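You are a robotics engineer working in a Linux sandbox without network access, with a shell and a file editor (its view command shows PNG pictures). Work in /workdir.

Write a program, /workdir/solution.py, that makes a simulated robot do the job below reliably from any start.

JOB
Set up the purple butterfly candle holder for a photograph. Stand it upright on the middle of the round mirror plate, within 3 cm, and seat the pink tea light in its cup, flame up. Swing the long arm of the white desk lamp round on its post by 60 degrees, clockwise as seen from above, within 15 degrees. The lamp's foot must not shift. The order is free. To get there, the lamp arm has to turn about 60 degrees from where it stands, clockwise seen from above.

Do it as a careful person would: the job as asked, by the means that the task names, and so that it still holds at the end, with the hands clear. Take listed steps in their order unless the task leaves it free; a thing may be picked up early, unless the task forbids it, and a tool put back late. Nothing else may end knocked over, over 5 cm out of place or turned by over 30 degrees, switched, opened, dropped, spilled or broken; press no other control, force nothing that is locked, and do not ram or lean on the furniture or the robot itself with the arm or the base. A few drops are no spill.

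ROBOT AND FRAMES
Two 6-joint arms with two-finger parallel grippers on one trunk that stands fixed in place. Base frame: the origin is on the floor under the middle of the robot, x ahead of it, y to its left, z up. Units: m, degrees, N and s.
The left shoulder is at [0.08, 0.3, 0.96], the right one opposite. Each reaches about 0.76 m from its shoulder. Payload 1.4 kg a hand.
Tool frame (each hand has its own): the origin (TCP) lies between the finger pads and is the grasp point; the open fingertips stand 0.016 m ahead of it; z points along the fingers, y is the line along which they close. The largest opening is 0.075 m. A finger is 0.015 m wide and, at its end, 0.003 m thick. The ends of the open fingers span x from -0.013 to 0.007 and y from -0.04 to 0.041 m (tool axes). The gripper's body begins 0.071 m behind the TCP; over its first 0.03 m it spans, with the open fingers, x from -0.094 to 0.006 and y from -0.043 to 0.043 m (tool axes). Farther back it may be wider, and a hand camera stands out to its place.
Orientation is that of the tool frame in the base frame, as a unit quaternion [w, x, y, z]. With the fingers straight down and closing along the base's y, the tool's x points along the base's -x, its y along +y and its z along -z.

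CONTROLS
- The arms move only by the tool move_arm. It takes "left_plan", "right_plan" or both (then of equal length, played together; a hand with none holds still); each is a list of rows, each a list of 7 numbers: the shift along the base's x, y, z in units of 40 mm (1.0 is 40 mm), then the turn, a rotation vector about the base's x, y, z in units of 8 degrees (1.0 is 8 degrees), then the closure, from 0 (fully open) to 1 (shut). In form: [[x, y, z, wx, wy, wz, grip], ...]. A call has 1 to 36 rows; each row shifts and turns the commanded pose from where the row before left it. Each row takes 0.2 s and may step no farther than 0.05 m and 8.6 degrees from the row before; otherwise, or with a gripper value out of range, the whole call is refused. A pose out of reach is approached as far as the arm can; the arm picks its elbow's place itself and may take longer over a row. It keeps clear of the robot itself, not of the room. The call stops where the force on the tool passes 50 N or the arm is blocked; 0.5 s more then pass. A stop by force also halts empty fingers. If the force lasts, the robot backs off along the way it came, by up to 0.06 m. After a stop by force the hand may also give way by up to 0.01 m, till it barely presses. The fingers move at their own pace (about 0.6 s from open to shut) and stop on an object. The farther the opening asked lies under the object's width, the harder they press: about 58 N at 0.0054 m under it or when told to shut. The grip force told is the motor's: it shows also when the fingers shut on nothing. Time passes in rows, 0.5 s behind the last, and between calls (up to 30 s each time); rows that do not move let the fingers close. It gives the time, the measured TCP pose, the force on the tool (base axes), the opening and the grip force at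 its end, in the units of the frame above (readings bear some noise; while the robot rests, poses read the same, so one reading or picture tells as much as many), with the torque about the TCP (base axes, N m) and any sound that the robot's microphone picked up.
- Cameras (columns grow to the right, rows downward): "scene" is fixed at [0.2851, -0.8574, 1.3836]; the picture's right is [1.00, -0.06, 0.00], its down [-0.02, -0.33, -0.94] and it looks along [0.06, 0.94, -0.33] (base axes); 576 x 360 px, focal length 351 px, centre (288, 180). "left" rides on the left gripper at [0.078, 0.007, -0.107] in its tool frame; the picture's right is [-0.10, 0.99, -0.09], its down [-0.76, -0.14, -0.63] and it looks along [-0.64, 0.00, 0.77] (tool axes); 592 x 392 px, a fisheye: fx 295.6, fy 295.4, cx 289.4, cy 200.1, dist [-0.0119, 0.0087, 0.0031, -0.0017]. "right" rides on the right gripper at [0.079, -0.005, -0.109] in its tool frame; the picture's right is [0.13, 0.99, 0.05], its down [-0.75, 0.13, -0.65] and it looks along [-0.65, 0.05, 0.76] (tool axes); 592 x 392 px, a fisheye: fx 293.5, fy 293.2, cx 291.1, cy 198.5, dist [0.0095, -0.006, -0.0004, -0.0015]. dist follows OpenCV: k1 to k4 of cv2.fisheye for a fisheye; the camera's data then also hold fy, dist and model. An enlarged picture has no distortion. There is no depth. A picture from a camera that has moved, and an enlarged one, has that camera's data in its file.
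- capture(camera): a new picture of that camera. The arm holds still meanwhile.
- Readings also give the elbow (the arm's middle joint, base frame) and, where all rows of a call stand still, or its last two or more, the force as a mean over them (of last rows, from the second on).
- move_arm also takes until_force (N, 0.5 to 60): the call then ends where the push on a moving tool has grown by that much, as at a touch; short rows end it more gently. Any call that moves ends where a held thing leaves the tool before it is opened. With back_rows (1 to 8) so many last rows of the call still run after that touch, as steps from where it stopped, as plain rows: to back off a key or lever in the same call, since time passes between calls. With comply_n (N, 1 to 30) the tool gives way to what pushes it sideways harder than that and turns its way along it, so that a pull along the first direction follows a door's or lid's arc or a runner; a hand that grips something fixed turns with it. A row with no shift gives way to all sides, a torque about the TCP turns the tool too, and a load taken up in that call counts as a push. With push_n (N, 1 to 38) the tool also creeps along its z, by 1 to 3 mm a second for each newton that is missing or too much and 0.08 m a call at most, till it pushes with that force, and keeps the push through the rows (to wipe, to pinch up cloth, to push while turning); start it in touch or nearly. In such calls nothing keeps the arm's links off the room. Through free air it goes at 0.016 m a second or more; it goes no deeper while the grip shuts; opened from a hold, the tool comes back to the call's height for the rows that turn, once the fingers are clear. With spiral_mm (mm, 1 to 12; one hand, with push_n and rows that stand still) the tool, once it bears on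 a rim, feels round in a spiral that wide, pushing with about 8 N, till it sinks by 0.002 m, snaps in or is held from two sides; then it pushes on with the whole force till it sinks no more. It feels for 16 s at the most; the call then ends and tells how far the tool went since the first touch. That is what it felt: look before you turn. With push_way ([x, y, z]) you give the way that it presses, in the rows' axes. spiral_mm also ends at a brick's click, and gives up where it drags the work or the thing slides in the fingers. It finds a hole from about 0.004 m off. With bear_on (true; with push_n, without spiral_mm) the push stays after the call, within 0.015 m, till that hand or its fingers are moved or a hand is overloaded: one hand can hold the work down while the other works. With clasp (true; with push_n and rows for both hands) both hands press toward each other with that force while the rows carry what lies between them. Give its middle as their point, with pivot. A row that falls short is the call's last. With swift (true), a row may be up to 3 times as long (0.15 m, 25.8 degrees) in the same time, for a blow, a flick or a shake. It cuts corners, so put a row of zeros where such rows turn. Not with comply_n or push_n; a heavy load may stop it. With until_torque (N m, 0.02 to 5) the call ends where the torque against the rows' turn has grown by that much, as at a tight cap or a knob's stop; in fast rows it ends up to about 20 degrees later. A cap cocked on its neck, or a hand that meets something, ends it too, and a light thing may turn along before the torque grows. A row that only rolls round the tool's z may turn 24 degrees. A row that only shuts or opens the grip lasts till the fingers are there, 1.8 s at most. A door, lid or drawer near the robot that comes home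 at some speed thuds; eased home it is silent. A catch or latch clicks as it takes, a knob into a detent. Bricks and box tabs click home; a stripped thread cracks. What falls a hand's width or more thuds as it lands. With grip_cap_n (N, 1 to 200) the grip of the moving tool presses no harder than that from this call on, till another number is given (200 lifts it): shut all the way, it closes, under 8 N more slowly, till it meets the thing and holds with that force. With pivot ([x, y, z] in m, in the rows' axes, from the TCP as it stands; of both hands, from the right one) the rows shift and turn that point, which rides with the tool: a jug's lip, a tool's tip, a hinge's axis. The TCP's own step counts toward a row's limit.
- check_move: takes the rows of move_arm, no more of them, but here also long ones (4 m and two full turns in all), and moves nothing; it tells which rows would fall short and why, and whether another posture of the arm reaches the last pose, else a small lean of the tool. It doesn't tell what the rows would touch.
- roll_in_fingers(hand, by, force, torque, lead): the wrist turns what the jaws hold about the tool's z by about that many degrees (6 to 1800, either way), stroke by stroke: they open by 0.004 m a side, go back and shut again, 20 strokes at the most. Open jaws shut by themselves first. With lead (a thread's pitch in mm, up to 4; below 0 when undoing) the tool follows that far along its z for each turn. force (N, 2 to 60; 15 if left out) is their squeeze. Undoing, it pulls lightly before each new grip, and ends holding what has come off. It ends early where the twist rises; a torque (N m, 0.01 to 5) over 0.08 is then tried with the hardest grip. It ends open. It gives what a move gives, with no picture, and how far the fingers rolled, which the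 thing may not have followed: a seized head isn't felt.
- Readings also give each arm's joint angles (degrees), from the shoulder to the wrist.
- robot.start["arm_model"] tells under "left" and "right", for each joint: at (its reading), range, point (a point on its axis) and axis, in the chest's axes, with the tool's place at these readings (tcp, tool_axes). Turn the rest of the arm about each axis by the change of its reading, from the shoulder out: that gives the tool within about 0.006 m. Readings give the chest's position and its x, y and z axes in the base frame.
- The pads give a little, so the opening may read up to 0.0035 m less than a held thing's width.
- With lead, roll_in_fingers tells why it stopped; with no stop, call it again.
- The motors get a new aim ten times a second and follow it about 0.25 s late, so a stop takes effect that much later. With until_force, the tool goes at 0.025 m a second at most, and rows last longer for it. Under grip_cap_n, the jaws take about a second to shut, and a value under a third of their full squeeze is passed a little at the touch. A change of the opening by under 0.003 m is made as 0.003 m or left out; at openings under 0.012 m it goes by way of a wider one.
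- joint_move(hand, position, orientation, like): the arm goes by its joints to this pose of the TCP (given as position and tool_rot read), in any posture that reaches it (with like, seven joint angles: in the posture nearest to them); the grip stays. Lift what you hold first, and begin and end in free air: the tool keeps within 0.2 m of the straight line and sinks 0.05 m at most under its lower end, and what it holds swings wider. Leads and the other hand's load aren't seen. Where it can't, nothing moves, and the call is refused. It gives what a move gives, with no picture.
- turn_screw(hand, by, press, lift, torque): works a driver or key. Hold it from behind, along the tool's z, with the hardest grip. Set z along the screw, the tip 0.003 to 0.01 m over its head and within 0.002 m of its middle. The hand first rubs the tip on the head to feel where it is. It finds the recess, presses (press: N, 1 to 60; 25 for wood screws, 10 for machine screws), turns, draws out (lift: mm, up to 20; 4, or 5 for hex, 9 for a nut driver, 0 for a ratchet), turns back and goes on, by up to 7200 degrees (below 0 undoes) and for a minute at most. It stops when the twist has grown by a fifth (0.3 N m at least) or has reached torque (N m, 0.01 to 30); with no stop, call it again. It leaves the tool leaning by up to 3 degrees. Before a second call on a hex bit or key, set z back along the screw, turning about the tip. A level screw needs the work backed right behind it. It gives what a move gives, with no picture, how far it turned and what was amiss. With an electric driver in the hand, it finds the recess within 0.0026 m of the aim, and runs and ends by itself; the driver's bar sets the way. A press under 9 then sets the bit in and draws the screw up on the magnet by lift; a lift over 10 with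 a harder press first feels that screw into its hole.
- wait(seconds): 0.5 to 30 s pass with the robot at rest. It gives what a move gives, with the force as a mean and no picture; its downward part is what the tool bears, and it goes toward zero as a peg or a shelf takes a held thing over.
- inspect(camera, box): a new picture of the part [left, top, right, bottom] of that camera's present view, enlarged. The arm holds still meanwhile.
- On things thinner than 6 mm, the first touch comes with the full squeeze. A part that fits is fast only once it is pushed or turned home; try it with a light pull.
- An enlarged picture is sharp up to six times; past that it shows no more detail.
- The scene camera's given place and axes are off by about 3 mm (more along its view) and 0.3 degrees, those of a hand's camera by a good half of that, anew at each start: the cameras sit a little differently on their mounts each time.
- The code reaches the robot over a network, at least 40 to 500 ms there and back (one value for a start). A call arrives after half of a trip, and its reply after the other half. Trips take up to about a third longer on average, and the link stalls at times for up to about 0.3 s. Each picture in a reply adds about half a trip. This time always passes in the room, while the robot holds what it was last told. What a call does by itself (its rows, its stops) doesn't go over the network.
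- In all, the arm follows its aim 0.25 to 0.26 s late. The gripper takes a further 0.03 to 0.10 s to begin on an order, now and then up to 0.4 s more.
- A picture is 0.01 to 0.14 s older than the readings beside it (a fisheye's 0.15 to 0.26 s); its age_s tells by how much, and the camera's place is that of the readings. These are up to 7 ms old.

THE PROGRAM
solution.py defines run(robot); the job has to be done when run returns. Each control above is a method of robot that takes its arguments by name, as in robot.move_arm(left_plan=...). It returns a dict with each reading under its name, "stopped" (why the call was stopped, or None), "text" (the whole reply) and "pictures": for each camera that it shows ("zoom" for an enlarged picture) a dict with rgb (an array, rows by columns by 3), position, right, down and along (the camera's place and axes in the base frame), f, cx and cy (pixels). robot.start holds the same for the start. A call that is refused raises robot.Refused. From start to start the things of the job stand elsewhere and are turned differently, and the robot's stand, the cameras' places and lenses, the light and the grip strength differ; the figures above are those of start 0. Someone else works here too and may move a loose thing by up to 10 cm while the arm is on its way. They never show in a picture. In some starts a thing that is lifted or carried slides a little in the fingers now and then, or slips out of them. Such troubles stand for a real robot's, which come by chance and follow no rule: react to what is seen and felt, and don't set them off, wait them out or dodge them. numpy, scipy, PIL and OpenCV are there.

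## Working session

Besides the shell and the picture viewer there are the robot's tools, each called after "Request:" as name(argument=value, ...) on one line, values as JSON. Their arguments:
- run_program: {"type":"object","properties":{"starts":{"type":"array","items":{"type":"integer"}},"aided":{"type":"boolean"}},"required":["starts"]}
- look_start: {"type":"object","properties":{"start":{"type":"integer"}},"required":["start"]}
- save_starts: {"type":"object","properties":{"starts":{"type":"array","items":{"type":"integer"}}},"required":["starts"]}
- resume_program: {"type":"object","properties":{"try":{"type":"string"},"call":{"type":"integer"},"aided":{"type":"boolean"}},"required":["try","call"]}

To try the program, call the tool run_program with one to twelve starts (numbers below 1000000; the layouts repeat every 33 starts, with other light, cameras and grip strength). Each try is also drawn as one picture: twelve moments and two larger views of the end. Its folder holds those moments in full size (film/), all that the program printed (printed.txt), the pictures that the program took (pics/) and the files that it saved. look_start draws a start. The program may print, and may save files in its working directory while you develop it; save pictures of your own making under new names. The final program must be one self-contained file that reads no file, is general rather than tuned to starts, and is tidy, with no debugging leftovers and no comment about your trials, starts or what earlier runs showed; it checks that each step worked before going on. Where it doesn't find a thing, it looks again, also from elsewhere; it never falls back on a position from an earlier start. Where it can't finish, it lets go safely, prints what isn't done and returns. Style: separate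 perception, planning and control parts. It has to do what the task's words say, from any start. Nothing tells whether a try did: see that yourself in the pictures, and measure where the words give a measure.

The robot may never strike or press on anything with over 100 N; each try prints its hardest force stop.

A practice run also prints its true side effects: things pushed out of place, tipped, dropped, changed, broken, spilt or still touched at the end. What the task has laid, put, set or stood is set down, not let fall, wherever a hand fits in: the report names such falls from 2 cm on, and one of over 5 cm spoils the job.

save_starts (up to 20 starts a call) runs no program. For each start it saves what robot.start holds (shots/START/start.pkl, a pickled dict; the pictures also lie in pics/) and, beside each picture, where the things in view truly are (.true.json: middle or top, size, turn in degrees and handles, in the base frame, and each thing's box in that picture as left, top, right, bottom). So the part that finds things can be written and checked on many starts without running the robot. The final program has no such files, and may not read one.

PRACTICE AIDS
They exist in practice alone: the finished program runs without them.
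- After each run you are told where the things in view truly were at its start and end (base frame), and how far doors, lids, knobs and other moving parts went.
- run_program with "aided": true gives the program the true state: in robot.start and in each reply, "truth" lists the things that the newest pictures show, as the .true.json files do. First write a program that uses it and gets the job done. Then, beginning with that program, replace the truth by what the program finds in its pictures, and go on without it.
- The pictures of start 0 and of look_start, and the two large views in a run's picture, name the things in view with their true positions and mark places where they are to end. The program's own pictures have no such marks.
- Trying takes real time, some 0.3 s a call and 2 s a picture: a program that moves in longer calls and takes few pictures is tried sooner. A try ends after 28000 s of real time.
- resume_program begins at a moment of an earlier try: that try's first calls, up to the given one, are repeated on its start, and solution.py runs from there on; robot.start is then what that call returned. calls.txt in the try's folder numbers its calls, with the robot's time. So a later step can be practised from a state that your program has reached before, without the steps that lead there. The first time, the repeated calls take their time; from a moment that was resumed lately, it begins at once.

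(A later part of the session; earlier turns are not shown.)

```bash
cd /workdir && cat src/10_base.py src/20_shapes.py src/30_perception.py
```

```text
"""Set up the butterfly candle holder on the mirror, seat the tea light, swing the lamp's arm.

The parts, in order: geometry and shapes, perception, planning, control, the job.
Poses are 4 x 4 matrices in the base frame; lengths are in metres and angles in degrees.
"""
import itertools
from dataclasses import dataclass, replace

import cv2
import numpy as np
from scipy.spatial.distance import cdist
from scipy.spatial.transform import Rotation

# ======================================================================================
# Geometry
# ======================================================================================

UP = np.array([0.0, 0.0, 1.0])


def unit(v):
    return v / (np.linalg.norm(v, axis=-1, keepdims=True) + 1e-12)


def wrap(angle):
    return (angle + 180.0) % 360.0 - 180.0


def turn(rotvec):
    return cv2.Rodrigues(np.radians(np.asarray(rotvec, float)))[0]


def turn_between(start, end):
    """The rotation vector, in base axes, that takes one pose's orientation to another's."""
    return Rotation.from_matrix(end[:3, :3] @ start[:3, :3].T).as_rotvec(degrees=True)


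def make_pose(position=(0, 0, 0), rotation=None, yaw=0.0):
    pose = np.eye(4)
    pose[:3, :3] = turn([0, 0, yaw]) if rotation is None else rotation
    pose[:3, 3] = position
    return pose


def inverse(pose):
    return make_pose(-pose[:3, :3].T @ pose[:3, 3], pose[:3, :3].T)


def place(pose, points):
    return np.asarray(points, float) @ pose[:3, :3].T + pose[:3, 3]


def moved(pose, shift=(0, 0, 0), rotvec=(0, 0, 0)):
    """The pose shifted, and turned about its own origin, in base axes."""
    return make_pose(pose[:3, 3] + shift, turn(rotvec) @ pose[:3, :3])


def blend(start, end, part):
    return moved(start, part * (end[:3, 3] - start[:3, 3]), part * turn_between(start, end))


def bearing(v):
    return np.degrees(np.arctan2(v[1], v[0]))


def heading(angle):
    return np.array([np.cos(np.radians(angle)), np.sin(np.radians(angle)), 0.0])


def tilt_of(pose):
    return np.degrees(np.arccos(np.clip(pose[2, 2], -1, 1)))


def yaw_of(pose):
    return bearing(pose[:3, 0])


def levelled(pose):
    return make_pose(pose[:3, 3], yaw=yaw_of(pose))


def raised(pose, height):
    return moved(pose, height * UP)


def distance(first, second):
    return np.linalg.norm(first[:3, 3] - second[:3, 3])


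def ring(radius, z, x=0.0, count=72):
    a = np.linspace(0, 2 * np.pi, count, endpoint=False)
    return np.c_[x + radius * np.cos(a), radius * np.sin(a), np.full(count, z)]


def cylinder(radius, bottom, top, x=0.0):
    return np.vstack([ring(radius, bottom, x), ring(radius, top, x)])


def box(x, y, z):
    return np.array(list(itertools.product(x, y, z)), float)


def resample(loop, spacing):
    """Evenly spaced points on a closed line."""
    closed = np.vstack([loop, loop[:1]])
    length = np.r_[0, np.cumsum(np.linalg.norm(np.diff(closed, axis=0), axis=1))]
    at = np.linspace(0, length[-1], max(8, int(length[-1] / spacing)), endpoint=False)
    return np.stack([np.interp(at, length, column) for column in closed.T], axis=1)


# ======================================================================================
# Shapes of the things. Each has its origin in the middle of its underside and z up.
# ======================================================================================


@dataclass
class Shape:
    """Convex solids (point sets) and flat sheets (an outline, then its holes)."""
    solids: list
    sheets: list = ()
    hue: float = None       # of its colour, if it has one
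    spacing: float = 0.002  # between the points at which its outline is measured
    details: list = ()      # shapes whose outlines show within this one's
    turns: bool = True      # whether its turn about z has to be found

    @property
    def points(self):
        return np.vstack([*self.solids, *(sheet[0] for sheet in self.sheets)])


DISC_RADIUS = 0.0425
CUP_X, CUP_FLOOR, CUP_RIM, CUP_RADIUS = 0.008, 0.004, 0.018, 0.0215
WING_ROOT, WING_SWEEP = -0.031, 24.0
WING_MM = (
    [(0, 3), (0, 61), (3, 60), (4.5, 55.5), (8, 62), (14, 70), (20, 78), (30, 89), (40, 97), (50, 102),
     (60, 106), (66, 107.5), (69, 107), (67, 103), (64, 100), (62, 93), (61.5, 80), (60, 68), (57, 58),
     (51, 49), (43, 45), (36, 41), (39, 36), (40, 29), (39, 22), (38, 19), (43, 16), (45, 10), (42, 4.5),
     (37, 3), (33, 5), (30, 10), (24, 8), (16, 4.5), (9, 7), (5, 3)],
    [(10, 57), (20, 70), (28, 78.5), (34, 81.5), (39, 81), (42, 74), (40, 67), (36.5, 64), (36, 57),
     (34, 52), (28, 48.5), (22, 47.5), (13, 50), (22, 50.5), (28, 53), (30.5, 57), (30.5, 64), (31.5, 69),
     (30, 73), (27, 73), (20, 67)],
    [(8, 36.5), (10, 32), (14, 29), (20, 31), (22, 35), (19, 39), (14, 42.5), (20, 41.5), (25, 37),
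     (27, 31), (26, 25), (21, 22.5), (18, 18.5), (13, 19), (10, 24)])


def wing(side):
    span = heading(side * (90 - WING_SWEEP))
    return [[WING_ROOT, 0, 0] + np.array(loop) / 1000 @ np.array([span, UP]) for loop in WING_MM]


# The holder's x points from the butterfly to the cup.
HOLDER = Shape([cylinder(DISC_RADIUS, 0, 0.001), cylinder(CUP_RADIUS, CUP_FLOOR, CUP_RIM, CUP_X)],
               sheets=[wing(1), wing(-1)], hue=258)

LIGHT_RADIUS, LIGHT_HEIGHT, FLAME_TIP = 0.019, 0.017, 0.0374
FLAME = np.vstack([ring(radius, z, count=16)
                   for radius, z in ((0.002, 0.0195), (0.0042, 0.0243), (0.0028, 0.031), (0.0006, FLAME_TIP))])


def light_shape(hidden_below):
    body = [ring(LIGHT_RADIUS - 0.0005, hidden_below), cylinder(LIGHT_RADIUS, hidden_below + 0.0005, LIGHT_HEIGHT)]
    return Shape([np.vstack(body)], hue=335, spacing=0.001, turns=False,
                 details=[Shape([ring(LIGHT_RADIUS, LIGHT_HEIGHT)]), Shape([FLAME], spacing=0.001)])


LIGHT = light_shape(0.0)
SEATED_LIGHT = light_shape(CUP_RIM - CUP_FLOOR)

MIRROR_RADIUS, MIRROR_HEIGHT = 0.0627, 0.003
MIRROR = Shape([cylinder(MIRROR_RADIUS, 0, MIRROR_HEIGHT)], spacing=0.003, turns=False)

# The lamp's x points along its arm. The head is a slab, rolled about the arm.
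FOOT_RADIUS, FOOT_HEIGHT, POST_RADIUS, ARM_HEIGHT = 0.0795, 0.015, 0.008, 0.412
HEAD_START, HEAD_END, HEAD_HALF_WIDTH = 0.174, 0.348, 0.025
HEAD = np.vstack([box((HEAD_START, HEAD_END), (-y, y), (-z, z))
                  for y, z in ((HEAD_HALF_WIDTH, 0.005), (HEAD_HALF_WIDTH - 0.002, 0.007))]) @ turn([-24, 0, 0]).T
ROD = cylinder(0.006, 0, HEAD_START)[:, ::-1]
LAMP_ARM = Shape([ROD + ARM_HEIGHT * UP, HEAD + ARM_HEIGHT * UP], spacing=0.006)
LAMP = Shape([np.vstack([cylinder(FOOT_RADIUS, 0, FOOT_HEIGHT - 0.004), ring(FOOT_RADIUS - 0.004, FOOT_HEIGHT)]),
              cylinder(POST_RADIUS, FOOT_HEIGHT, ARM_HEIGHT + 0.01), *LAMP_ARM.solids], spacing=0.006)

MAT_HALF_SIZE, GLUE_GUN_HEIGHT = (0.12, 0.095), 0.135

OPEN = 0.075
# Sections through a finger, from its tip back: z, front x, back x and thickness, in the tool frame.
FINGER = [(0.0155, 0.006, -0.0046, 0.003), (0.0, 0.006, -0.0177, 0.0057), (-0.02, 0.006, -0.0316, 0.0107),
          (-0.038, 0.006, -0.056, 0.017), (-0.054, 0.006, -0.094, 0.021), (-0.072, 0.006, -0.094, 0.022)]


def finger_solids(opening, sections):
    def section(side, z, front, back, thickness):
        return box((front, back), (side * opening / 2, side * (opening / 2 + thickness)), (z,))

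    return [np.vstack([section(side, *a), section(side, *b)]) for side in (1, -1) for a, b in zip(sections, sections[1:])]


def fingertips_shape(opening):
    return Shape(finger_solids(opening, FINGER[:3]), spacing=0.001, turns=False)


def hand_shape(opening):
    return Shape(finger_solids(opening, FINGER) + [box((0.006, -0.094), (-0.043, 0.043), (-0.071, -0.101))], spacing=0.006)


# ======================================================================================
# Perception
# ======================================================================================

FISHEYE_CIRCLE = 1.07  # in focal lengths; the picture is black beyond it


def white_of(rgb):
    """A picture's colour cast, taken from its brighter half: the desk and the walls."""
    pixels = rgb.reshape(-1, 3)[::7].astype(float)
    level = pixels.mean(axis=1)
    bright = (level >= np.percentile(level, 55)) & (pixels.max(axis=1) < 245) & (level > 10)
    return np.median(pixels[bright] / level[bright, None], axis=0) if bright.any() else np.ones(3)


def sample(image, pixels):
    pixels = np.asarray(pixels, np.float32)
    return cv2.remap(image, pixels[..., 0], pixels[..., 1], cv2.INTER_CUBIC, borderMode=cv2.BORDER_REPLICATE)


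class View:
    """A white-balanced picture with its camera. `hidden` marks pixels that the robot itself covers."""

    def __init__(self, picture):
        axes = np.array([picture["right"], picture["down"], picture["along"]], float).T
        self.pose = make_pose(picture["position"], Rotation.from_matrix(axes).as_matrix())
        self.focal = np.array([picture["f"], picture.get("fy", picture["f"])], float)
        self.centre = np.array([picture["cx"], picture["cy"]], float) - 0.5
        self.dist = np.array(picture["dist"]) if picture.get("model") == "fisheye" else None
        rgb = np.asarray(picture["rgb"])
        self.linear = cv2.GaussianBlur((rgb / white_of(rgb)).astype(np.float32) ** 2, (0, 0), 0.8)
        self.colour = np.sqrt(self.linear)
        self.size = np.array(rgb.shape[1::-1])
        off_centre = np.hypot(*(np.indices(rgb.shape[:2]) - self.centre[::-1, None, None]))
        self.hidden = (off_centre > FISHEYE_CIRCLE * self.focal[0]) & (self.dist is not None)
        self._tints = {}

    @property
    def position(self):
        return self.pose[:3, 3]

    def _distort(self, angle):
        return angle * np.polyval(np.r_[self.dist[::-1], 1.0], angle ** 2)

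    def project(self, points):
        local = (np.asarray(points, float) - self.position) @ self.pose[:3, :3]
        across, depth = local[..., :2], local[..., 2:]
        if self.dist is None:
            return self.centre + self.focal * across / np.maximum(depth, 0.005)
        angle = np.arctan2(np.linalg.norm(across, axis=-1, keepdims=True), depth)
        return self.centre + self.focal * unit(across) * self._distort(np.minimum(angle, 1.6))

    def rays(self, pixels):
        across = (np.asarray(pixels, float) - self.centre) / self.focal
        radius = np.linalg.norm(across, axis=-1, keepdims=True)
        if self.dist is None:
            angle = np.arctan(radius)
        else:
            angles = np.linspace(0, 1.6, 400)
            angle = np.interp(radius, self._distort(angles), angles)
        return np.concatenate([unit(across) * np.sin(angle), np.cos(angle)], axis=-1) @ self.pose[:3, :3].T

    def on_level(self, pixels, z):
        """Where the rays of these pixels meet the level plane at height z."""
        rays = self.rays(pixels)
        return self.position + rays * (z - self.position[2]) / np.minimum(rays[..., 2:], -1e-3)

    def pixels_per_metre(self, point):
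        steps = self.project(point + 0.001 * np.vstack([np.zeros(3), self.pose[:3, :2].T]))
        return max(1000 * np.linalg.norm(steps[1:] - steps[0], axis=1).mean(), 1.0)

    def lookup(self, mask, pixels):
        u, v = np.moveaxis(np.clip(np.round(pixels), 0, self.size - 1).astype(int), -1, 0)
        return mask[v, u]

    def shows(self, pixels):
        inside = ((pixels >= 1) & (pixels <= self.size - 2)).all(axis=-1)
        return inside & ~self.lookup(self.hidden, pixels)

    def tint(self, hue):
        """How clearly each pixel has this hue, from 0 to 1."""
        if hue not in self._tints:
            h, s, v = cv2.split(cv2.cvtColor(self.colour, cv2.COLOR_RGB2HSV))
            strength = np.clip(s * v / (v + 12) / 0.17, 0, 1)
            self._tints[hue] = strength * np.clip((34 - np.abs(wrap(h - hue))) / 12, 0, 1)
        return self._tints[hue]

    def hide(self, shape, pose, margin):
        grow = max(1, int(margin * self.pixels_per_metre(pose[:3, 3])))
        self.hidden |= cv2.distanceTransform(1 - silhouette(shape, pose, self), cv2.DIST_L2, 3) <= min(grow, 40)


def outlines(shape, pose, view):
    """For each part of the shape, its closed outlines as the view sees it, in the shape's frame."""
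    parts = []
    for solid in shape.solids:
        hull = cv2.convexHull(view.project(place(pose, solid)).astype(np.float32), returnPoints=False)
        parts.append([solid[hull.ravel()]])
    return [[resample(loop, shape.spacing) for loop in loops] for loops in parts + list(shape.sheets)]


def silhouette(shape, pose, view, shrink=1, parts=None):
    mask = np.zeros(view.size[::-1] // shrink, np.uint8)
    for loops in parts or outlines(shape, pose, view):
        pixels = [np.clip((view.project(place(pose, loop)) + 0.5) / shrink - 0.5, -1e4, 1e4) for loop in loops]
        cv2.fillPoly(mask, [np.round(16 * p).astype(np.int32) for p in pixels], 1, shift=4)
    return mask


def contour(shape, pose, view):
    """The visible points of the silhouette's border: in the shape's frame, in pixels, and outward normals."""
    parts = outlines(shape, pose, view)
    mask = silhouette(shape, pose, view, parts=parts).astype(int)
    loops = [loop for part in parts for loop in part]
    lines = [view.project(place(pose, loop)) for loop in loops]
    along = np.vstack([np.roll(line, -1, axis=0) - np.roll(line, 1, axis=0) for line in lines])
    points, pixels, normals = np.vstack(loops), np.vstack(lines), unit(along[:, ::-1] * [1, -1])
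    outward = view.lookup(mask, pixels - 2 * normals) - view.lookup(mask, pixels + 2 * normals)
    keep = (outward != 0) & view.shows(pixels)
    return points[keep], pixels[keep], (normals * outward[:, None])[keep]


def find_edges(view, pixels, normals, reach, hue):
    """Along each normal, the best edge within reach: its offset in pixels and whether there is one."""
    if len(pixels) == 0:
        return np.zeros(0), np.zeros(0, bool)
    step = 0.5 if reach < 12 else 1.0
    span = int(3 / step)
    count = int(reach / step) + span
    offsets = np.arange(-count, count + 1) * step
    line = pixels[:, None] + offsets[:, None] * normals[:, None]
    beside = normals[:, None, ::-1] * [1, -1]
    profiles = [sample(view.linear, line + k * beside) for k in (-1.5, 0, 1.5)]
    slope = np.linalg.norm(np.gradient(np.mean(profiles, axis=0), step, axis=1), axis=2)
    askew = np.linalg.norm(profiles[2] - profiles[0], axis=2) / 3
    peak = (slope >= np.roll(slope, 1, axis=1)) & (slope > np.roll(slope, -1, axis=1)) & (slope > 2.5 * askew)
    faint = 16 * np.sqrt(np.abs(profiles[1]).mean(axis=2) + 100)
    score = slope / (slope + faint) * peak * view.shows(line) * (np.abs(offsets) <= reach)
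    if hue is not None:
        total = np.cumsum(sample(view.tint(hue), line), axis=1)
        score *= (2 * total - np.roll(total, span, axis=1) - np.roll(total, -span, axis=1)) / span
    rows = np.arange(len(pixels))
    best = np.clip(np.argmax(score * (1 - 0.5 * np.abs(offsets) / reach), axis=1), 1, len(offsets) - 2)
    before, top, after = (slope[rows, best + k] for k in (-1, 0, 1))
    fraction = np.clip(0.5 * (after - before) / np.maximum(2 * top - before - after, 1e-6), -1, 1)
    return offsets[best] + step * fraction, score[rows, best] > 0.2


@dataclass
class Fit:
    pose: np.ndarray
    support: float  # the share of the visible outline that lies on an edge
    length: float   # of the outline that does


def fit_outline(shape, view, guess, reach=0.008, tilt=4.0, lift=0.02):
    """Refine a pose until the shape's outline lies on the edges in the view.

    `reach` is how far off the outline may be at first; `tilt` and `lift` are how uncertain
    the guess is about being level and about its height.
    """
    doubt = np.array([0.05, 0.05, lift, tilt, tilt, 20.0 * shape.turns])
    change = np.zeros(6)
    scale = view.pixels_per_metre(place(guess, shape.solids[-1].mean(axis=0)))

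    def pose_at(x):
        return moved(guess, (x * doubt)[:3], guess[:3, :3] @ (x * doubt)[3:])

    def match(limit):
        pose, matches, visible = pose_at(change), [], 0
        for part in (shape, *shape.details):
            points, pixels, normals = contour(part, pose, view)
            offset, found = find_edges(view, pixels, normals, np.clip(limit * scale, 2.0, 60.0), part.hue)
            matches.append(np.c_[points, pixels + offset[:, None] * normals, normals / max(0.5, limit * scale / 4)][found])
            visible += len(points)
        return np.hsplit(np.vstack(matches), [3, 5]), visible

    def misfit(x, matches):
        points, edges, normals = matches
        return ((view.project(place(pose_at(x), points)) - edges) * normals).sum(axis=1)

    limit = reach
    for _ in range(9):
        matches, visible = match(limit)
        for _ in range(3):
            error = misfit(change, matches)
            slopes = np.stack([misfit(change + 1e-3 * e, matches) - error for e in np.eye(6)], axis=1) / 1e-3
            weighted = slopes.T * 0.25 / (1 + error ** 2)
            change = change - np.linalg.solve(weighted @ slopes + np.eye(6), weighted @ error + change)
        limit = max(0.65 * limit, 0.001)
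    matches, visible = match(0.0015)
    agreeing = int((np.abs(misfit(change, matches)) < 2.5).sum())
    return Fit(pose_at(change), agreeing / max(visible, 1), agreeing * shape.spacing)


def overlap(shape, pose, view):
    """Intersection over union of the silhouette and the pixels near it that have the shape's colour."""
    mask = silhouette(shape, pose, view)
    near = cv2.distanceTransform(1 - mask, cv2.DIST_L2, 3) < 0.012 * view.pixels_per_metre(pose[:3, 3])
    seen = (view.tint(shape.hue) > 0.45) & near & ~view.hidden
    mask = (mask > 0) & ~view.hidden
    return (mask & seen).sum() / max((mask | seen).sum(), 1)


def coloured_patches(view, hue, z, areas):
    """Patches of a hue whose area, were they at height z, lies within `areas`: (place, mask), largest first."""
    mask = ((view.tint(hue) > 0.6) & ~view.hidden).astype(np.uint8)
    mask = cv2.morphologyEx(mask, cv2.MORPH_OPEN, np.ones((2, 2), np.uint8))
    count, labels, stats, _ = cv2.connectedComponentsWithStats(cv2.dilate(mask, np.ones((7, 7), np.uint8)))
    patches = []
    for label in 1 + np.argsort(-stats[1:, cv2.CC_STAT_AREA])[:8]:
        patch = (labels == label) & (mask > 0)
        spot = view.on_level(np.argwhere(patch).mean(axis=0)[::-1], z)
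        if within_reach(spot) and areas[0] < patch.sum() / view.pixels_per_metre(spot) ** 2 < areas[1]:
            patches.append((spot, patch))
    return patches


def within_reach(spot):
    return 0.08 < spot[0] < 0.75 and abs(spot[1]) < 0.7


def slide_onto(shape, pose, view, patch):
    """Shift a pose over the desk until its silhouette covers the patch best. Gives the score and the pose."""
    shrink = int(np.clip(view.pixels_per_metre(pose[:3, 3]) * 0.003, 1, 12))
    size = tuple(int(n) for n in view.size // shrink)
    gain = cv2.resize(np.where(patch, 1.0, -0.6 * ~view.hidden).astype(np.float32), size, interpolation=cv2.INTER_AREA)
    score, pad = -np.inf, 14
    for _ in range(3):
        mask = silhouette(shape, pose, view, shrink)
        left, top, width, height = cv2.boundingRect(mask)
        if width == 0:
            break
        window = np.pad(gain, pad)[top:top + height + 2 * pad, left:left + width + 2 * pad]
        scores = cv2.matchTemplate(window, mask[top:top + height, left:left + width].astype(np.float32), cv2.TM_CCORR)
        _, score, _, best = cv2.minMaxLoc(scores)
        middle = place(pose, [0, 0, 0.03])
        shifted = view.on_level(view.project(middle) + shrink * (np.array(best) - pad), middle[2])
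        pose = moved(pose, np.clip(shifted - middle, -0.08, 0.08))
    return score * shrink ** 2 / patch.sum(), pose
```

```bash
cd /workdir && cat src/35_search.py src/50_kin.py
```

```text
def best_fit(fits, support, length):
    good = [fit for fit in fits if fit.support >= support and fit.length >= length]
    return max(good, key=lambda fit: fit.support * fit.length, default=None)


def track_holder(view, guesses, reach=0.008):
    fits = [fit_outline(HOLDER, view, guess, reach) for guess in guesses]
    return best_fit([fit for fit in fits if overlap(HOLDER, fit.pose, view) > 0.45], 0.5, 0.12)


def find_holder(view, z):
    """Search a view for the holder standing at about height z."""
    guesses = []
    for spot, patch in coloured_patches(view, HOLDER.hue, z + 0.03, (0.0012, 0.06))[:2]:
        starts = [slide_onto(HOLDER, make_pose([*spot[:2], z], yaw=yaw), view, patch) for yaw in range(0, 360, 15)]
        guesses += [guess for _, guess in sorted(starts, key=lambda start: -start[0])[:3]]
    return track_holder(view, guesses)


def track_light(view, guesses, reach=0.005, shape=LIGHT):
    body = replace(shape, details=())
    fits = [fit_outline(shape, view, fit_outline(body, view, guess, reach, tilt=0.5).pose, 0.002) for guess in guesses]
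    return best_fit([fit for fit in fits if overlap(shape, fit.pose, view) > 0.6], 0.5, 0.08)


def find_light(view, z):
    """Search a view for the tea light standing at about height z."""
    patches = coloured_patches(view, LIGHT.hue, z + LIGHT_HEIGHT, (0.0004, 0.004))[:3]
    return track_light(view, [slide_onto(LIGHT, make_pose([*spot[:2], z]), view, patch)[1] for spot, patch in patches])


class EdgeField:
    """Tells how clearly a view shows an edge at a place and in a direction, give or take `blur` pixels."""

    def __init__(self, view, blur):
        self.view = view
        across, down = np.gradient(view.colour, axis=(1, 0))
        uu, uv, vv = (cv2.GaussianBlur((a * b).sum(axis=2), (0, 0), blur)
                      for a, b in ((across, across), (across, down), (down, down)))
        self.field = ~view.hidden * (vv - uu - 2j * uv) / (uu + vv + 3 * np.median(uu + vv) + 1)
        self.field[[0, -1]] = self.field[:, [0, -1]] = 0

    def along(self, pixels, directions):
        directions = directions[..., 0] + 1j * directions[..., 1]
        return (self.view.lookup(self.field, pixels) * directions.conj() / (directions + 1e-12)).real

    def score_lines(self, places, points, tangents):
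        """The mean edge score of line elements that are shifted to each of the places."""
        points = places[..., None, :] + points
        pixels = self.view.project(points)
        return self.along(pixels, self.view.project(points + 0.001 * tangents) - pixels).mean(axis=-1)

    def score_ring(self, places, radius, z):
        points = ring(radius, z, count=32)
        return self.score_lines(places, points, np.cross(UP, points) / radius)

    def score_post(self, places):
        heights = np.linspace(0.03, ARM_HEIGHT, 12)[:, None] * UP
        beside = POST_RADIUS * unit(np.cross(UP, places - self.view.position))
        return sum(self.score_lines(places + side * beside, heights, UP) for side in (1, -1)) / 2

    def score_shape(self, shape, pose):
        _, pixels, normals = contour(shape, pose, self.view)
        return self.along(pixels, normals[:, ::-1] * [1, -1]).sum() * shape.spacing


def desk_grid(xs, ys, z, spacing):
    x, y = np.meshgrid(np.arange(*xs, spacing), np.arange(*ys, spacing))
    return np.dstack([x, y, np.full_like(x, z)])


def best_places(places, scores, count, apart=0.02):
    found = []
    for _ in range(count):
        found.append(places[np.unravel_index(np.argmax(scores), scores.shape)])
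        scores = np.where(np.linalg.norm(places - found[-1], axis=-1) < apart, -np.inf, scores)
    return found


def track_mirror(view, guesses, reach=0.008):
    return best_fit([fit_outline(MIRROR, view, guess, reach, tilt=2, lift=0.01) for guess in guesses], 0.72, 0.16)


def find_mirror(view, z):
    """Search a hand's view for the mirror's round rim on the desk at height z."""
    places = desk_grid((0.1, 0.7), (-0.6, 0.6), z, 0.004)
    field = EdgeField(view, np.clip(0.002 * view.focal[0] / (view.position[2] - z), 1, 4))
    spots = best_places(places, field.score_ring(places, MIRROR_RADIUS, MIRROR_HEIGHT), 4)
    return track_mirror(view, [make_pose(spot) for spot in spots])


def spot_lamp(view, z):
    """The likeliest pose of the lamp on the desk at height z: first its post and foot, then its arm."""
    field = EdgeField(view, 1.2)
    places = desk_grid((0.35, 1.15), (-0.85, 0.85), z, 0.006)
    scores = field.score_post(places) + field.score_ring(places, FOOT_RADIUS, FOOT_HEIGHT / 2)
    return arm_bearings(field, best_places(places, scores, 1)[0], 1)[0]


def arm_bearings(field, foot, count):
    """The likeliest poses of the lamp with its foot at this place."""
    poses = np.array([make_pose(foot, yaw=yaw) for yaw in range(0, 360, 3)])
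    scores = np.array([field.score_shape(LAMP_ARM, pose) for pose in poses])
    return [make_pose(foot, yaw=bearing(way)) for way in best_places(poses[:, :3, 0], scores, count, apart=0.2)]


def measure_lamp(view, rough):
    """Measure the lamp in an enlarged view of all of it, trying it nearer and farther than the rough pose."""
    field = EdgeField(view, 2.0)
    away = unit((rough[:3, 3] - view.position) * [1, 1, 0])
    guesses = [guess for step in np.arange(-0.04, 0.041, 0.02) for guess in arm_bearings(field, rough[:3, 3] + step * away, 2)]
    return best_fit([fit_outline(LAMP, view, guess, tilt=0.1, lift=0.002) for guess in guesses], 0.6, 0.9)


def track_lamp(view, guess):
    """Measure the lamp in a view from before its head."""
    aside = [(0, 0, 0)] + [(0, y, z) for y, z in itertools.product((-0.02, 0.02), (-0.012, 0.012))]
    guesses = [guess @ make_pose(shift, yaw=yaw) for shift in aside for yaw in (-3, 0, 3)]
    return best_fit([fit_outline(LAMP, view, guess, 0.012, tilt=0.3) for guess in guesses], 0.55, 0.45)


def find_mat(views, z):
    """The pale yellow mat on which the glue gun stands, or None."""
    spacing = 0.01
    places = desk_grid((0.1, 1.0), (-0.8, 0.8), z, spacing)
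    total, count = 0.0, 0.2
    for view in views:
        pixels = view.project(places)
        red, green, blue = cv2.split(sample(cv2.GaussianBlur(view.colour, (0, 0), 1.5), pixels))
        yellow = (np.minimum(red, green) - blue - np.abs(red - green)) / (green + 20)
        shown = view.shows(pixels) & (green > 60)
        total, count = total + shown * np.clip(yellow / 0.07, 0, 1), count + shown
    window = desk_grid((-0.18, 0.181), (-0.18, 0.181), 0, spacing)
    best, mat = 0.2, None
    for yaw in range(0, 180, 6):
        outside = (np.abs(window @ turn([0, 0, yaw]))[..., :2] - MAT_HALF_SIZE).max(axis=2)
        inner, border = outside < 0, (outside >= 0) & (outside < 0.03)
        scores = cv2.filter2D(total / count, -1, inner / inner.sum() - border / border.sum(), borderType=cv2.BORDER_CONSTANT)
        if scores.max() > best:
            best, mat = scores.max(), make_pose(best_places(places, scores, 1)[0], yaw=yaw)
    return mat


def camera_shift(view, tool, opening):
    """How far a hand's camera sits from its given place, in tool axes, judged by where it sees the fingertips."""
    fit = fit_outline(fingertips_shape(opening), view, tool, reach=0.006, tilt=0.0, lift=0.05)
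    return -place(inverse(tool), fit.pose[:3, 3]) if fit.support > 0.4 else np.zeros(3)


class Calibration:
    """How far an arm's joints stand from their readings, and the desk's height as that arm sees it.

    A Kalman filter on one fact: what stands on the desk is level and at the desk's height.
    """

    def __init__(self, kinematics, reading):
        self.kinematics = kinematics
        self.state = np.r_[np.zeros(6), reading[2, 3] - 0.12]
        self.doubt = np.diag(np.square([1.0, 1.5, 1.5, 2.0, 2.0, 2.0, 0.05]))
        shifts, _ = self._effects(reading, reading[:3, 3])
        self._update(np.c_[shifts, np.zeros(3)], np.zeros(3), np.full(3, 0.006))

    @property
    def desk(self):
        return self.state[6]

    def _effects(self, reading, point):
        pivots, axes = self.kinematics.joint_axes(reading)
        return np.radians(np.cross(axes, point - pivots)).T, axes.T

    def _update(self, slopes, error, noise):
        gain = self.doubt @ slopes.T @ np.linalg.inv(slopes @ self.doubt @ slopes.T + np.diag(np.square(noise)))
        self.state = self.state - gain @ error
        self.doubt = self.doubt - gain @ slopes @ self.doubt

    def learn(self, reading, seen, roughness):
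        """Take in a thing seen on the desk, and give its pose as it appears afterwards."""
        in_hand = inverse(self.true_pose(reading)) @ seen
        shifts, turns = self._effects(reading, seen[:3, 3])
        slopes = np.c_[np.vstack([turns[:2], shifts[2]]), [0, 0, -1]]
        error = np.r_[np.degrees(np.cross(UP, seen[:3, 2]))[:2], seen[2, 3] - self.desk]
        self._update(slopes, error, roughness * np.array([0.7, 0.7, 0.002]))
        return self.true_pose(reading) @ in_hand

    def true_pose(self, reading):
        error = np.eye(4)
        for pivot, axis, offset in zip(*self.kinematics.joint_axes(reading), self.state):
            rotation = turn(offset * axis)
            error = error @ make_pose(pivot - rotation @ pivot, rotation)
        return error @ reading

    def reading_at(self, pose):
        reading = pose
        for _ in range(3):
            reading = reading @ inverse(self.true_pose(reading)) @ pose
        return reading


# ======================================================================================
# Planning
# ======================================================================================

REAL_JOINTS = [0, 1, 3, 4, 5, 6]
FINGERS_DOWN = np.diag([-1.0, 1.0, -1.0])


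def hand_rotation(yaw, lean):
    """Fingers down with the camera behind them, seen along `yaw`; `lean` tips the wrist ahead, away from the camera."""
    return turn([0, 0, yaw]) @ turn([0, lean, 0]) @ FINGERS_DOWN


class Kinematics:
    """Closed-form inverse kinematics: an upright axis, three parallel ones, and two that cross in the wrist."""

    def __init__(self, model, chest):
        points = place(chest, np.array(model["point"])[REAL_JOINTS])
        axes = np.array(model["axis"])[REAL_JOINTS] @ chest[:3, :3].T
        tool = chest @ make_pose(model["tcp"], np.array(model["tool_axes"]).T)
        wrist = points[4] + axes[4] * ((points[5] - points[4]) @ axes[4])
        self.base = np.r_[points[0, :2], points[1, 2]]
        chain = [self.base, points[1], points[2], points[3], wrist]
        self.lengths = np.linalg.norm(np.diff(chain, axis=0), axis=1)
        self.wrist = place(inverse(tool), wrist)
        self.limits = np.array(model["range"])[REAL_JOINTS].T
        side, along = unit(np.cross(UP, wrist - self.base)), tool[:3, 2]
        self.signs = np.sign([axes[0] @ UP, *(-axes[1:4] @ side), np.cross(axes[4], along) @ side, axes[5] @ along])
        self.zero = np.zeros(6)
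        self.zero = np.array(model["at"])[REAL_JOINTS] - self.solve([tool])[0][0]

    def solve(self, poses):
        """For each pose: the joint angles, the joints' places, and how far inside the joint limits it lies."""
        poses = np.asarray(poses)
        offset, upper, fore, link = self.lengths
        along = poses[:, :3, 2]
        wrist = poses[:, :3, 3] + poses[:, :3, :3] @ self.wrist
        out = unit((wrist - self.base) * [1, 1, 0])
        side = np.cross(UP, out)
        sideways = (along * side).sum(axis=1)
        ahead = unit(along - sideways[:, None] * side)
        shoulder, knuckle = self.base + offset * out, wrist - link * ahead

        def elevation(v):
            return np.arctan2(v[:, 2], (v * out).sum(axis=1))

        span = np.linalg.norm(knuckle - shoulder, axis=1)
        raised = elevation(knuckle - shoulder) + np.arccos(
            np.clip((upper ** 2 + span ** 2 - fore ** 2) / (2 * upper * span), -1, 1))
        elbow = shoulder + upper * (np.cos(raised)[:, None] * out + np.sin(raised)[:, None] * UP)
        forearm, hinge = elevation(knuckle - elbow), np.cross(side, ahead)
        roll = np.arctan2(-(hinge * poses[:, :3, 1]).sum(axis=1), (hinge * poses[:, :3, 0]).sum(axis=1))
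        angles = np.c_[np.arctan2(out[:, 1], out[:, 0]), raised, forearm - raised, elevation(ahead) - forearm,
                       np.arcsin(np.clip(sideways, -1, 1)), roll]
        angles = self.zero + self.signs * np.degrees(angles)
        slack = np.minimum(angles - self.limits[0], self.limits[1] - angles).min(axis=1)
        slack = np.minimum(slack, 400 * (upper + fore - span))
        return angles, np.stack([shoulder, elbow, knuckle, wrist], axis=1), slack

    def joint_axes(self, pose):
        """A point on each joint's axis, and its direction."""
        shoulder, elbow, knuckle, wrist = self.solve([pose])[1][0]
        side = unit(np.cross(UP, wrist - self.base))
        return (np.array([self.base, shoulder, elbow, knuckle, wrist, wrist]),
                np.array([UP, side, side, side, unit(np.cross(side, wrist - knuckle)), pose[:3, 2]]))
```

```bash
cd /workdir && cat src/55_plan.py src/70_control.py
```

```text
def hand_pose(point, yaw, lean, tool_point=(0, 0, 0)):
    """The pose at which a point of the tool lies on a point of the room."""
    return make_pose(point, hand_rotation(yaw, lean)) @ make_pose(np.negative(tool_point))


@dataclass
class Obstacle:
    """A box in a pose's frame. A soft one only may hold something, and is entered where there is no other way."""
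    pose: np.ndarray
    low: tuple
    high: tuple
    soft: bool = False

    def distance(self, points):
        local = place(inverse(self.pose), points)
        beyond = np.maximum(self.low - local, local - self.high)
        return np.linalg.norm(np.maximum(beyond, 0), axis=-1) + np.minimum(beyond.max(axis=-1), 0)


# Each thing's room, as boxes in its own frame.
BOUNDS = {
    "platform": [((-0.2, -0.43, -0.163), (0.165, 0.43, -0.097))],
    "holder": [((-0.04, -0.04, 0), (0.04, 0.04, CUP_RIM)), ((-0.033, -0.063, 0), (-0.003, 0.063, 0.107))],
    "light": [((-0.017, -0.017, 0), (0.017, 0.017, FLAME_TIP))],
    "lamp": [((0, -0.03, ARM_HEIGHT - 0.02), (HEAD_END, 0.03, ARM_HEIGHT + 0.02))],
    "mat": [((*np.negative(MAT_HALF_SIZE), 0), (*MAT_HALF_SIZE, GLUE_GUN_HEIGHT))],
}

# Balls (x, y, z, radius) that cover a hand, in its tool frame.
HAND_BALLS = np.array(
    [(x, side * y, z, radius) for side in (1, -1) for x, y, z, radius in (
        (0, 0.031, 0.01, 0.007), (-0.01, 0.031, -0.01, 0.014), (-0.016, 0.032, -0.04, 0.022),
        (-0.05, 0.034, -0.055, 0.02), (-0.08, 0.036, -0.07, 0.018), (-0.016, 0.034, -0.08, 0.022))]
    + [(-0.044, 0, -0.11, 0.04), (-0.044, 0, -0.16, 0.036), (0.087, 0, -0.118, 0.019), (0.04, 0, -0.125, 0.012)])
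HOLDER_BALLS = np.array([(0, 0, 0.02, 0.042), (-0.012, 0.04, 0.08, 0.03), (-0.012, -0.04, 0.08, 0.03)])

MARGIN = 0.03
IMPOSSIBLE = 1000.0


def body_balls(poses, joints):
    """Centres and radii of balls that cover the hand and the forearm, for each pose."""
    _, elbow, knuckle, wrist = np.moveaxis(joints, 1, 0)
    motor = wrist + 0.045 * unit(np.cross(wrist - knuckle, np.cross(UP, wrist - joints[:, 0])))
    links = [motor, wrist] + [knuckle + part * (elbow - knuckle) for part in np.linspace(0, 1, 5)]
    hand = np.einsum("nij,kj->nki", poses[:, :3, :3], HAND_BALLS[:, :3]) + poses[:, None, :3, 3]
    return np.concatenate([hand, np.stack(links, axis=1)], axis=1), np.r_[HAND_BALLS[:, 3], np.full(len(links), 0.042)]


class Space:
    """Judges poses and ways of one arm among the things and the other arm. `load` is balls in its tool frame."""

    def __init__(self, kinematics, things, other_arm=None, load=np.zeros((0, 4))):
        self.kinematics, self.other_arm, self.load = kinematics, other_arm, load
        self.obstacles = [Obstacle(pose, *bounds, soft=name == "mat")
                          for name, pose in things.items() for bounds in BOUNDS.get(name, [])]

    def cost(self, poses):
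        """For each pose: 0 with room all round, growing as that gets tight, IMPOSSIBLE where there is none."""
        poses = np.asarray(poses)
        _, joints, slack = self.kinematics.solve(poses)
        centres, radii = body_balls(poses, joints)
        load = np.einsum("nij,kj->nki", poses[:, :3, :3], self.load[:, :3]) + poses[:, None, :3, 3]
        centres, radii = np.concatenate([centres, load], axis=1), np.r_[radii, self.load[:, 3]]
        gaps = [((obstacle.distance(centres) - radii).min(axis=1), obstacle.soft) for obstacle in self.obstacles]
        if self.other_arm:
            apart = cdist(centres.reshape(-1, 3), self.other_arm[0][0]) - self.other_arm[1]
            gaps.append(((apart.min(axis=1).reshape(len(poses), -1) - radii).min(axis=1), False))
        cost = np.clip(1 - slack / 12, 0, None) ** 2 + IMPOSSIBLE * (slack < 3)
        for gap, soft in gaps:
            cost += 2 * np.clip(1 - gap / MARGIN, 0, None) ** 2 + (0 if soft else IMPOSSIBLE * (gap < 0))
        return cost

    def _coordinates(self, pose):
        yaw, sway, lean = Rotation.from_matrix(pose[:3, :3] @ FINGERS_DOWN).as_euler("ZXY", degrees=True)
        outward = bearing(pose[:3, 3] - self.kinematics.base)
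        return np.r_[pose[:3, 3], outward + wrap(yaw - outward), sway, lean]

    @staticmethod
    def _poses(coordinates):
        poses = np.tile(np.eye(4), (len(coordinates), 1, 1))
        poses[:, :3, :3] = Rotation.from_euler("ZXY", coordinates[:, 3:], degrees=True).as_matrix() @ FINGERS_DOWN
        poses[:, :3, 3] = coordinates[:, :3]
        return poses

    def route(self, start, goal, level=False):
        """Poses on a free way from start to goal, or None: the straight way, bent as little as will do."""
        ends = np.array([self._coordinates(start), self._coordinates(goal)])
        count = int(np.clip(max(distance(start, goal) / 0.02, np.abs(ends[1] - ends[0])[3:].max() / 6), 4, 30))
        along = np.linspace(0, 1, count + 1)[1:, None]
        straight = ends[0] + along * (ends[1] - ends[0])
        bumps = np.hstack([np.interp(along, [0, 0.2, 0.8, 1], peak) for peak in ([0, 1, 0, 0], [0, 0, 1, 0])])
        freedom = np.array([0.06, 0.06, 0, 30, 0, 0] if level else [0.06, 0.06, 0.05, 30, 0, 15])

        def ways(bends):
            coordinates = straight + bumps @ (bends * freedom)
            coordinates[..., 2] = np.maximum(coordinates[..., 2], ends[:, 2].min())
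            return self._poses(coordinates.reshape(-1, 6))

        unavoidable = self.cost([start, goal]).max()
        bend, random = np.zeros((2, 6)), np.random.default_rng(0)
        for spread in (1.2, 1.0, 0.7, 0.5, 0.3, 0.2):
            if not bend.any() and self.cost(ways(bend)).max() <= min(unavoidable, 2) + 0.2:
                break
            bends = bend + spread * random.normal(size=(60, 2, 6)) * np.linspace(0, 1, 60)[:, None, None] ** 0.5
            costs = self.cost(ways(bends)).reshape(len(bends), -1)
            bend = bends[np.argmin(costs.max(axis=1) + costs.mean(axis=1) + 0.05 * (bends ** 2).sum(axis=(1, 2)))]
        way = ways(bend)
        return list(way) if self.cost(way).max() < max(IMPOSSIBLE, unavoidable + 0.2) else None


@dataclass
class Grip:
    """How a thing is taken: by the two sides of a round wall, from above."""
    point: tuple     # in the thing's frame; the pads' PINCH comes to lie on it
    width: float
    clearance: float  # raised by this much, the fingertips are just above the wall


PINCH = (-0.002, 0, 0.009)
GRIPS = {"holder": Grip((CUP_X, 0, 0.0125), 2 * CUP_RADIUS, 0.022), "light": Grip((0, 0, 0.014), 2 * LIGHT_RADIUS, 0.022)}
CARRY_HEIGHT = 0.03
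HOVER_HEIGHT = 0.13
AT_THE_CUP = (0, -15, 15, -30, 30)  # yaws, from the holder's own, at which the fingers pass its wings


@dataclass
class Reach:
    """A hand's attitude at a point where it takes or puts a thing, and on its way there from above."""
    yaw: float
    lean: float
    hover_lean: float
    cost: float = 0.0

    def at(self, point):
        return hand_pose(point, self.yaw, self.lean, PINCH)

    def above(self, point):
        """Higher than the holder's wings, with the point in the camera's view."""
        return hand_pose(point + HOVER_HEIGHT * UP - (0.015 - self.hover_lean / 500) * heading(self.yaw),
                         self.yaw, self.hover_lean, PINCH)


def plan_reach(space, point, yaws, lean):
    """The best attitude at a point. `yaws` maps each candidate yaw to how unwelcome it is."""
    options = [Reach(yaw, lean, hover_lean, dislike - hover_lean / 100)
               for (yaw, dislike), hover_lean in itertools.product(yaws.items(), (0, -12, -24))]
    poses = [pose for option in options
             for pose in (option.at(point), option.at(point + CARRY_HEIGHT * UP), option.above(point))]
    for option, cost in zip(options, space.cost(poses).reshape(len(options), -1).max(axis=1)):
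        option.cost += cost
    return min(options, key=lambda option: option.cost)


@dataclass
class Transfer:
    arm: str
    pick: Reach
    put: Reach
    cost: float


def plan_transfer(spaces, start, pick_yaws, end, put_yaws):
    """Choose the arm and the hand's attitudes for taking a thing from one point to another."""
    options = []
    for (arm, space), lean in itertools.product(spaces.items(), (12, 5, -2, -8)):
        pick, put = plan_reach(space, start, pick_yaws, lean), plan_reach(space, end, put_yaws, lean)
        stretch = sum(np.linalg.norm(point - space.kinematics.base) for point in (start, end))
        options.append(Transfer(arm, pick, put, pick.cost + put.cost + stretch + ((12 - lean) / 12) ** 2))
    return min(options, key=lambda option: option.cost)


FORK = (-0.016, 0, -0.006)  # the tool's point that lies in the lamp's head when the open fingers straddle its end
FORK_RADIUS = HEAD_END - 0.022
FORK_PLAY = np.degrees((OPEN / 2 - HEAD_HALF_WIDTH) / FORK_RADIUS)


@dataclass
class Sweep:
    """How an arm's open fingers stand to the lamp's head, and how far they take it round."""
    arm: str
    base: np.ndarray
    lean: float
    skew: float  # how far the hand may turn from the head's line toward the arm's own
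    angle: float = 0.0

    def _line(self, lamp, skew):
        point, inward = place(lamp, [FORK_RADIUS, 0, ARM_HEIGHT]), yaw_of(lamp) + 180
        return point, inward + np.clip(wrap(bearing(point - self.base) - inward) / 2, -skew, skew)

    def astride(self, lamp):
        return hand_pose(*self._line(lamp, self.skew), self.lean, FORK)

    def before(self, lamp):
        return moved(self.astride(lamp), 0.075 * lamp[:3, 0])

    def lookout(self, lamp):
        point, yaw = self._line(lamp, 40)
        return hand_pose(point - 0.12 * heading(yaw) - 0.02 * UP, yaw, -82, FORK)


def turned(pose, angle):
    return pose @ make_pose(yaw=angle)


def plan_sweep(spaces, lamp, angle):
    """Choose an arm and attitude that take the lamp's arm round by this angle, or else a good half of it."""
    steps = np.linspace(0, angle, 21)
    options = []
    for (arm, space), lean, skew in itertools.product(spaces.items(), (-90, -105, -75, -120), (0, 10, 20)):
        sweep = Sweep(arm, space.kinematics.base, lean, skew)
        poses = [pose(turned(lamp, step)) for step in steps for pose in (sweep.astride, sweep.before, sweep.lookout)]
        costs = np.maximum.accumulate(space.cost(poses).reshape(len(steps), -1).max(axis=1))
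        for last, dislike in ((20, 0), (12, 2), (9, 3), (6, 4), (3, 5)):
            options.append((10 * costs[last] + dislike + abs(lean + 90) / 20 + (skew / 15) ** 2,
                            replace(sweep, angle=steps[last])))
    cost, sweep = min(options, key=lambda option: option[0])
    return sweep if cost < IMPOSSIBLE else None


# ======================================================================================
# Control
# ======================================================================================

ROW_TIME, ROW_SHIFT, ROW_TURN, MAX_ROWS = 0.2, 0.04, 8.0, 36
FAST, STEADY, SLOW = 0.18, 0.08, 0.03


class Setback(Exception):
    """A step didn't work; the job goes on from a fresh look at everything."""


def enlarge(robot, camera, view, points):
    """An enlarged picture of the part of a view that holds these points, or None if it doesn't show them."""
    pixels = view.project(points)
    low, high = np.clip([pixels.min(axis=0) - 20, pixels.max(axis=0) + 20], 0, view.size).astype(int)
    if (high - low).min() < 30:
        return None
    return robot.inspect(camera=camera, box=[*low.tolist(), *high.tolist()])["pictures"]["zoom"]


class Arm:
    """One arm with its hand's camera. Its poses are true ones: the readings, corrected by the calibration."""

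    def __init__(self, robot, name, chest):
        self.robot, self.name = robot, name
        self.closure = 0.0
        self._read(robot.start)
        self.kinematics = Kinematics(robot.start["arm_model"][name], chest)
        self.calibration = Calibration(self.kinematics, self.reading)
        self.camera = View(robot.start["pictures"][name])
        self.camera.pose = inverse(self.reading) @ self.camera.pose
        self.camera_shift = np.zeros(3)

    def _read(self, reply):
        w, x, y, z = reply[f"{self.name}_tool_rot"]
        self.reading = make_pose(reply[f"{self.name}_position"], Rotation.from_quat([x, y, z, w]).as_matrix())
        self.opening = reply[f"{self.name}_width"]

    @property
    def pose(self):
        return self.calibration.true_pose(self.reading)

    def _play(self, rows, **options):
        for first in range(0, len(rows), MAX_ROWS):
            plan = [[*map(float, row), self.closure] for row in rows[first:first + MAX_ROWS]]
            reply = self.robot.move_arm(**{f"{self.name}_plan": plan}, **options)
            self._read(reply)
            if reply["stopped"] or "out of reach" in reply["text"]:
                raise Setback(f"the {self.name} arm stopped: {reply['stopped'] or 'out of reach'}")

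    def follow(self, poses, speed):
        """Move through the poses. Steps count from the readings, so the joints' give is made up for."""
        rows, last = [], self.reading
        for pose in map(self.calibration.reading_at, poses):
            shift, rotation = pose[:3, 3] - last[:3, 3], turn_between(last, pose)
            count = int(max(np.linalg.norm(shift) / (speed * ROW_TIME), np.linalg.norm(rotation) / ROW_TURN)) + 1
            rows += [np.r_[shift / ROW_SHIFT, rotation / ROW_TURN] / count] * count
            last = pose
        self._play(rows + [np.zeros(6)])

    def settle(self, pose, tolerance=0.0012):
        """Move to a nearby pose and trim what the joints' friction leaves."""
        self.follow([pose], STEADY)
        for _ in range(4):
            if distance(self.pose, pose) < tolerance:
                break
            self.follow([blend(self.pose, pose, 0.75)], SLOW)

    def set_opening(self, width, force=25):
        self.closure = float(np.clip(1 - width / OPEN, 0, 1))
        self._play([np.zeros(6)] * 3, grip_cap_n=force)

    def _view(self, picture):
        view = View(picture)
        view.pose = self.pose @ make_pose(self.camera_shift) @ inverse(self.reading) @ view.pose
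        view.hide(hand_shape(self.opening), self.pose, 0.0012)
        return view

    def view(self):
        return self._view(self.robot.capture(camera=self.name)["pictures"][self.name])

    def close_view(self, points):
        picture = enlarge(self.robot, self.name, self.camera, place(inverse(self.pose), points))
        return self._view(picture) if picture else self.view()

    def align_camera(self):
        view = View(self.robot.capture(camera=self.name)["pictures"][self.name])
        self.camera_shift = camera_shift(view, self.reading, self.opening)
```

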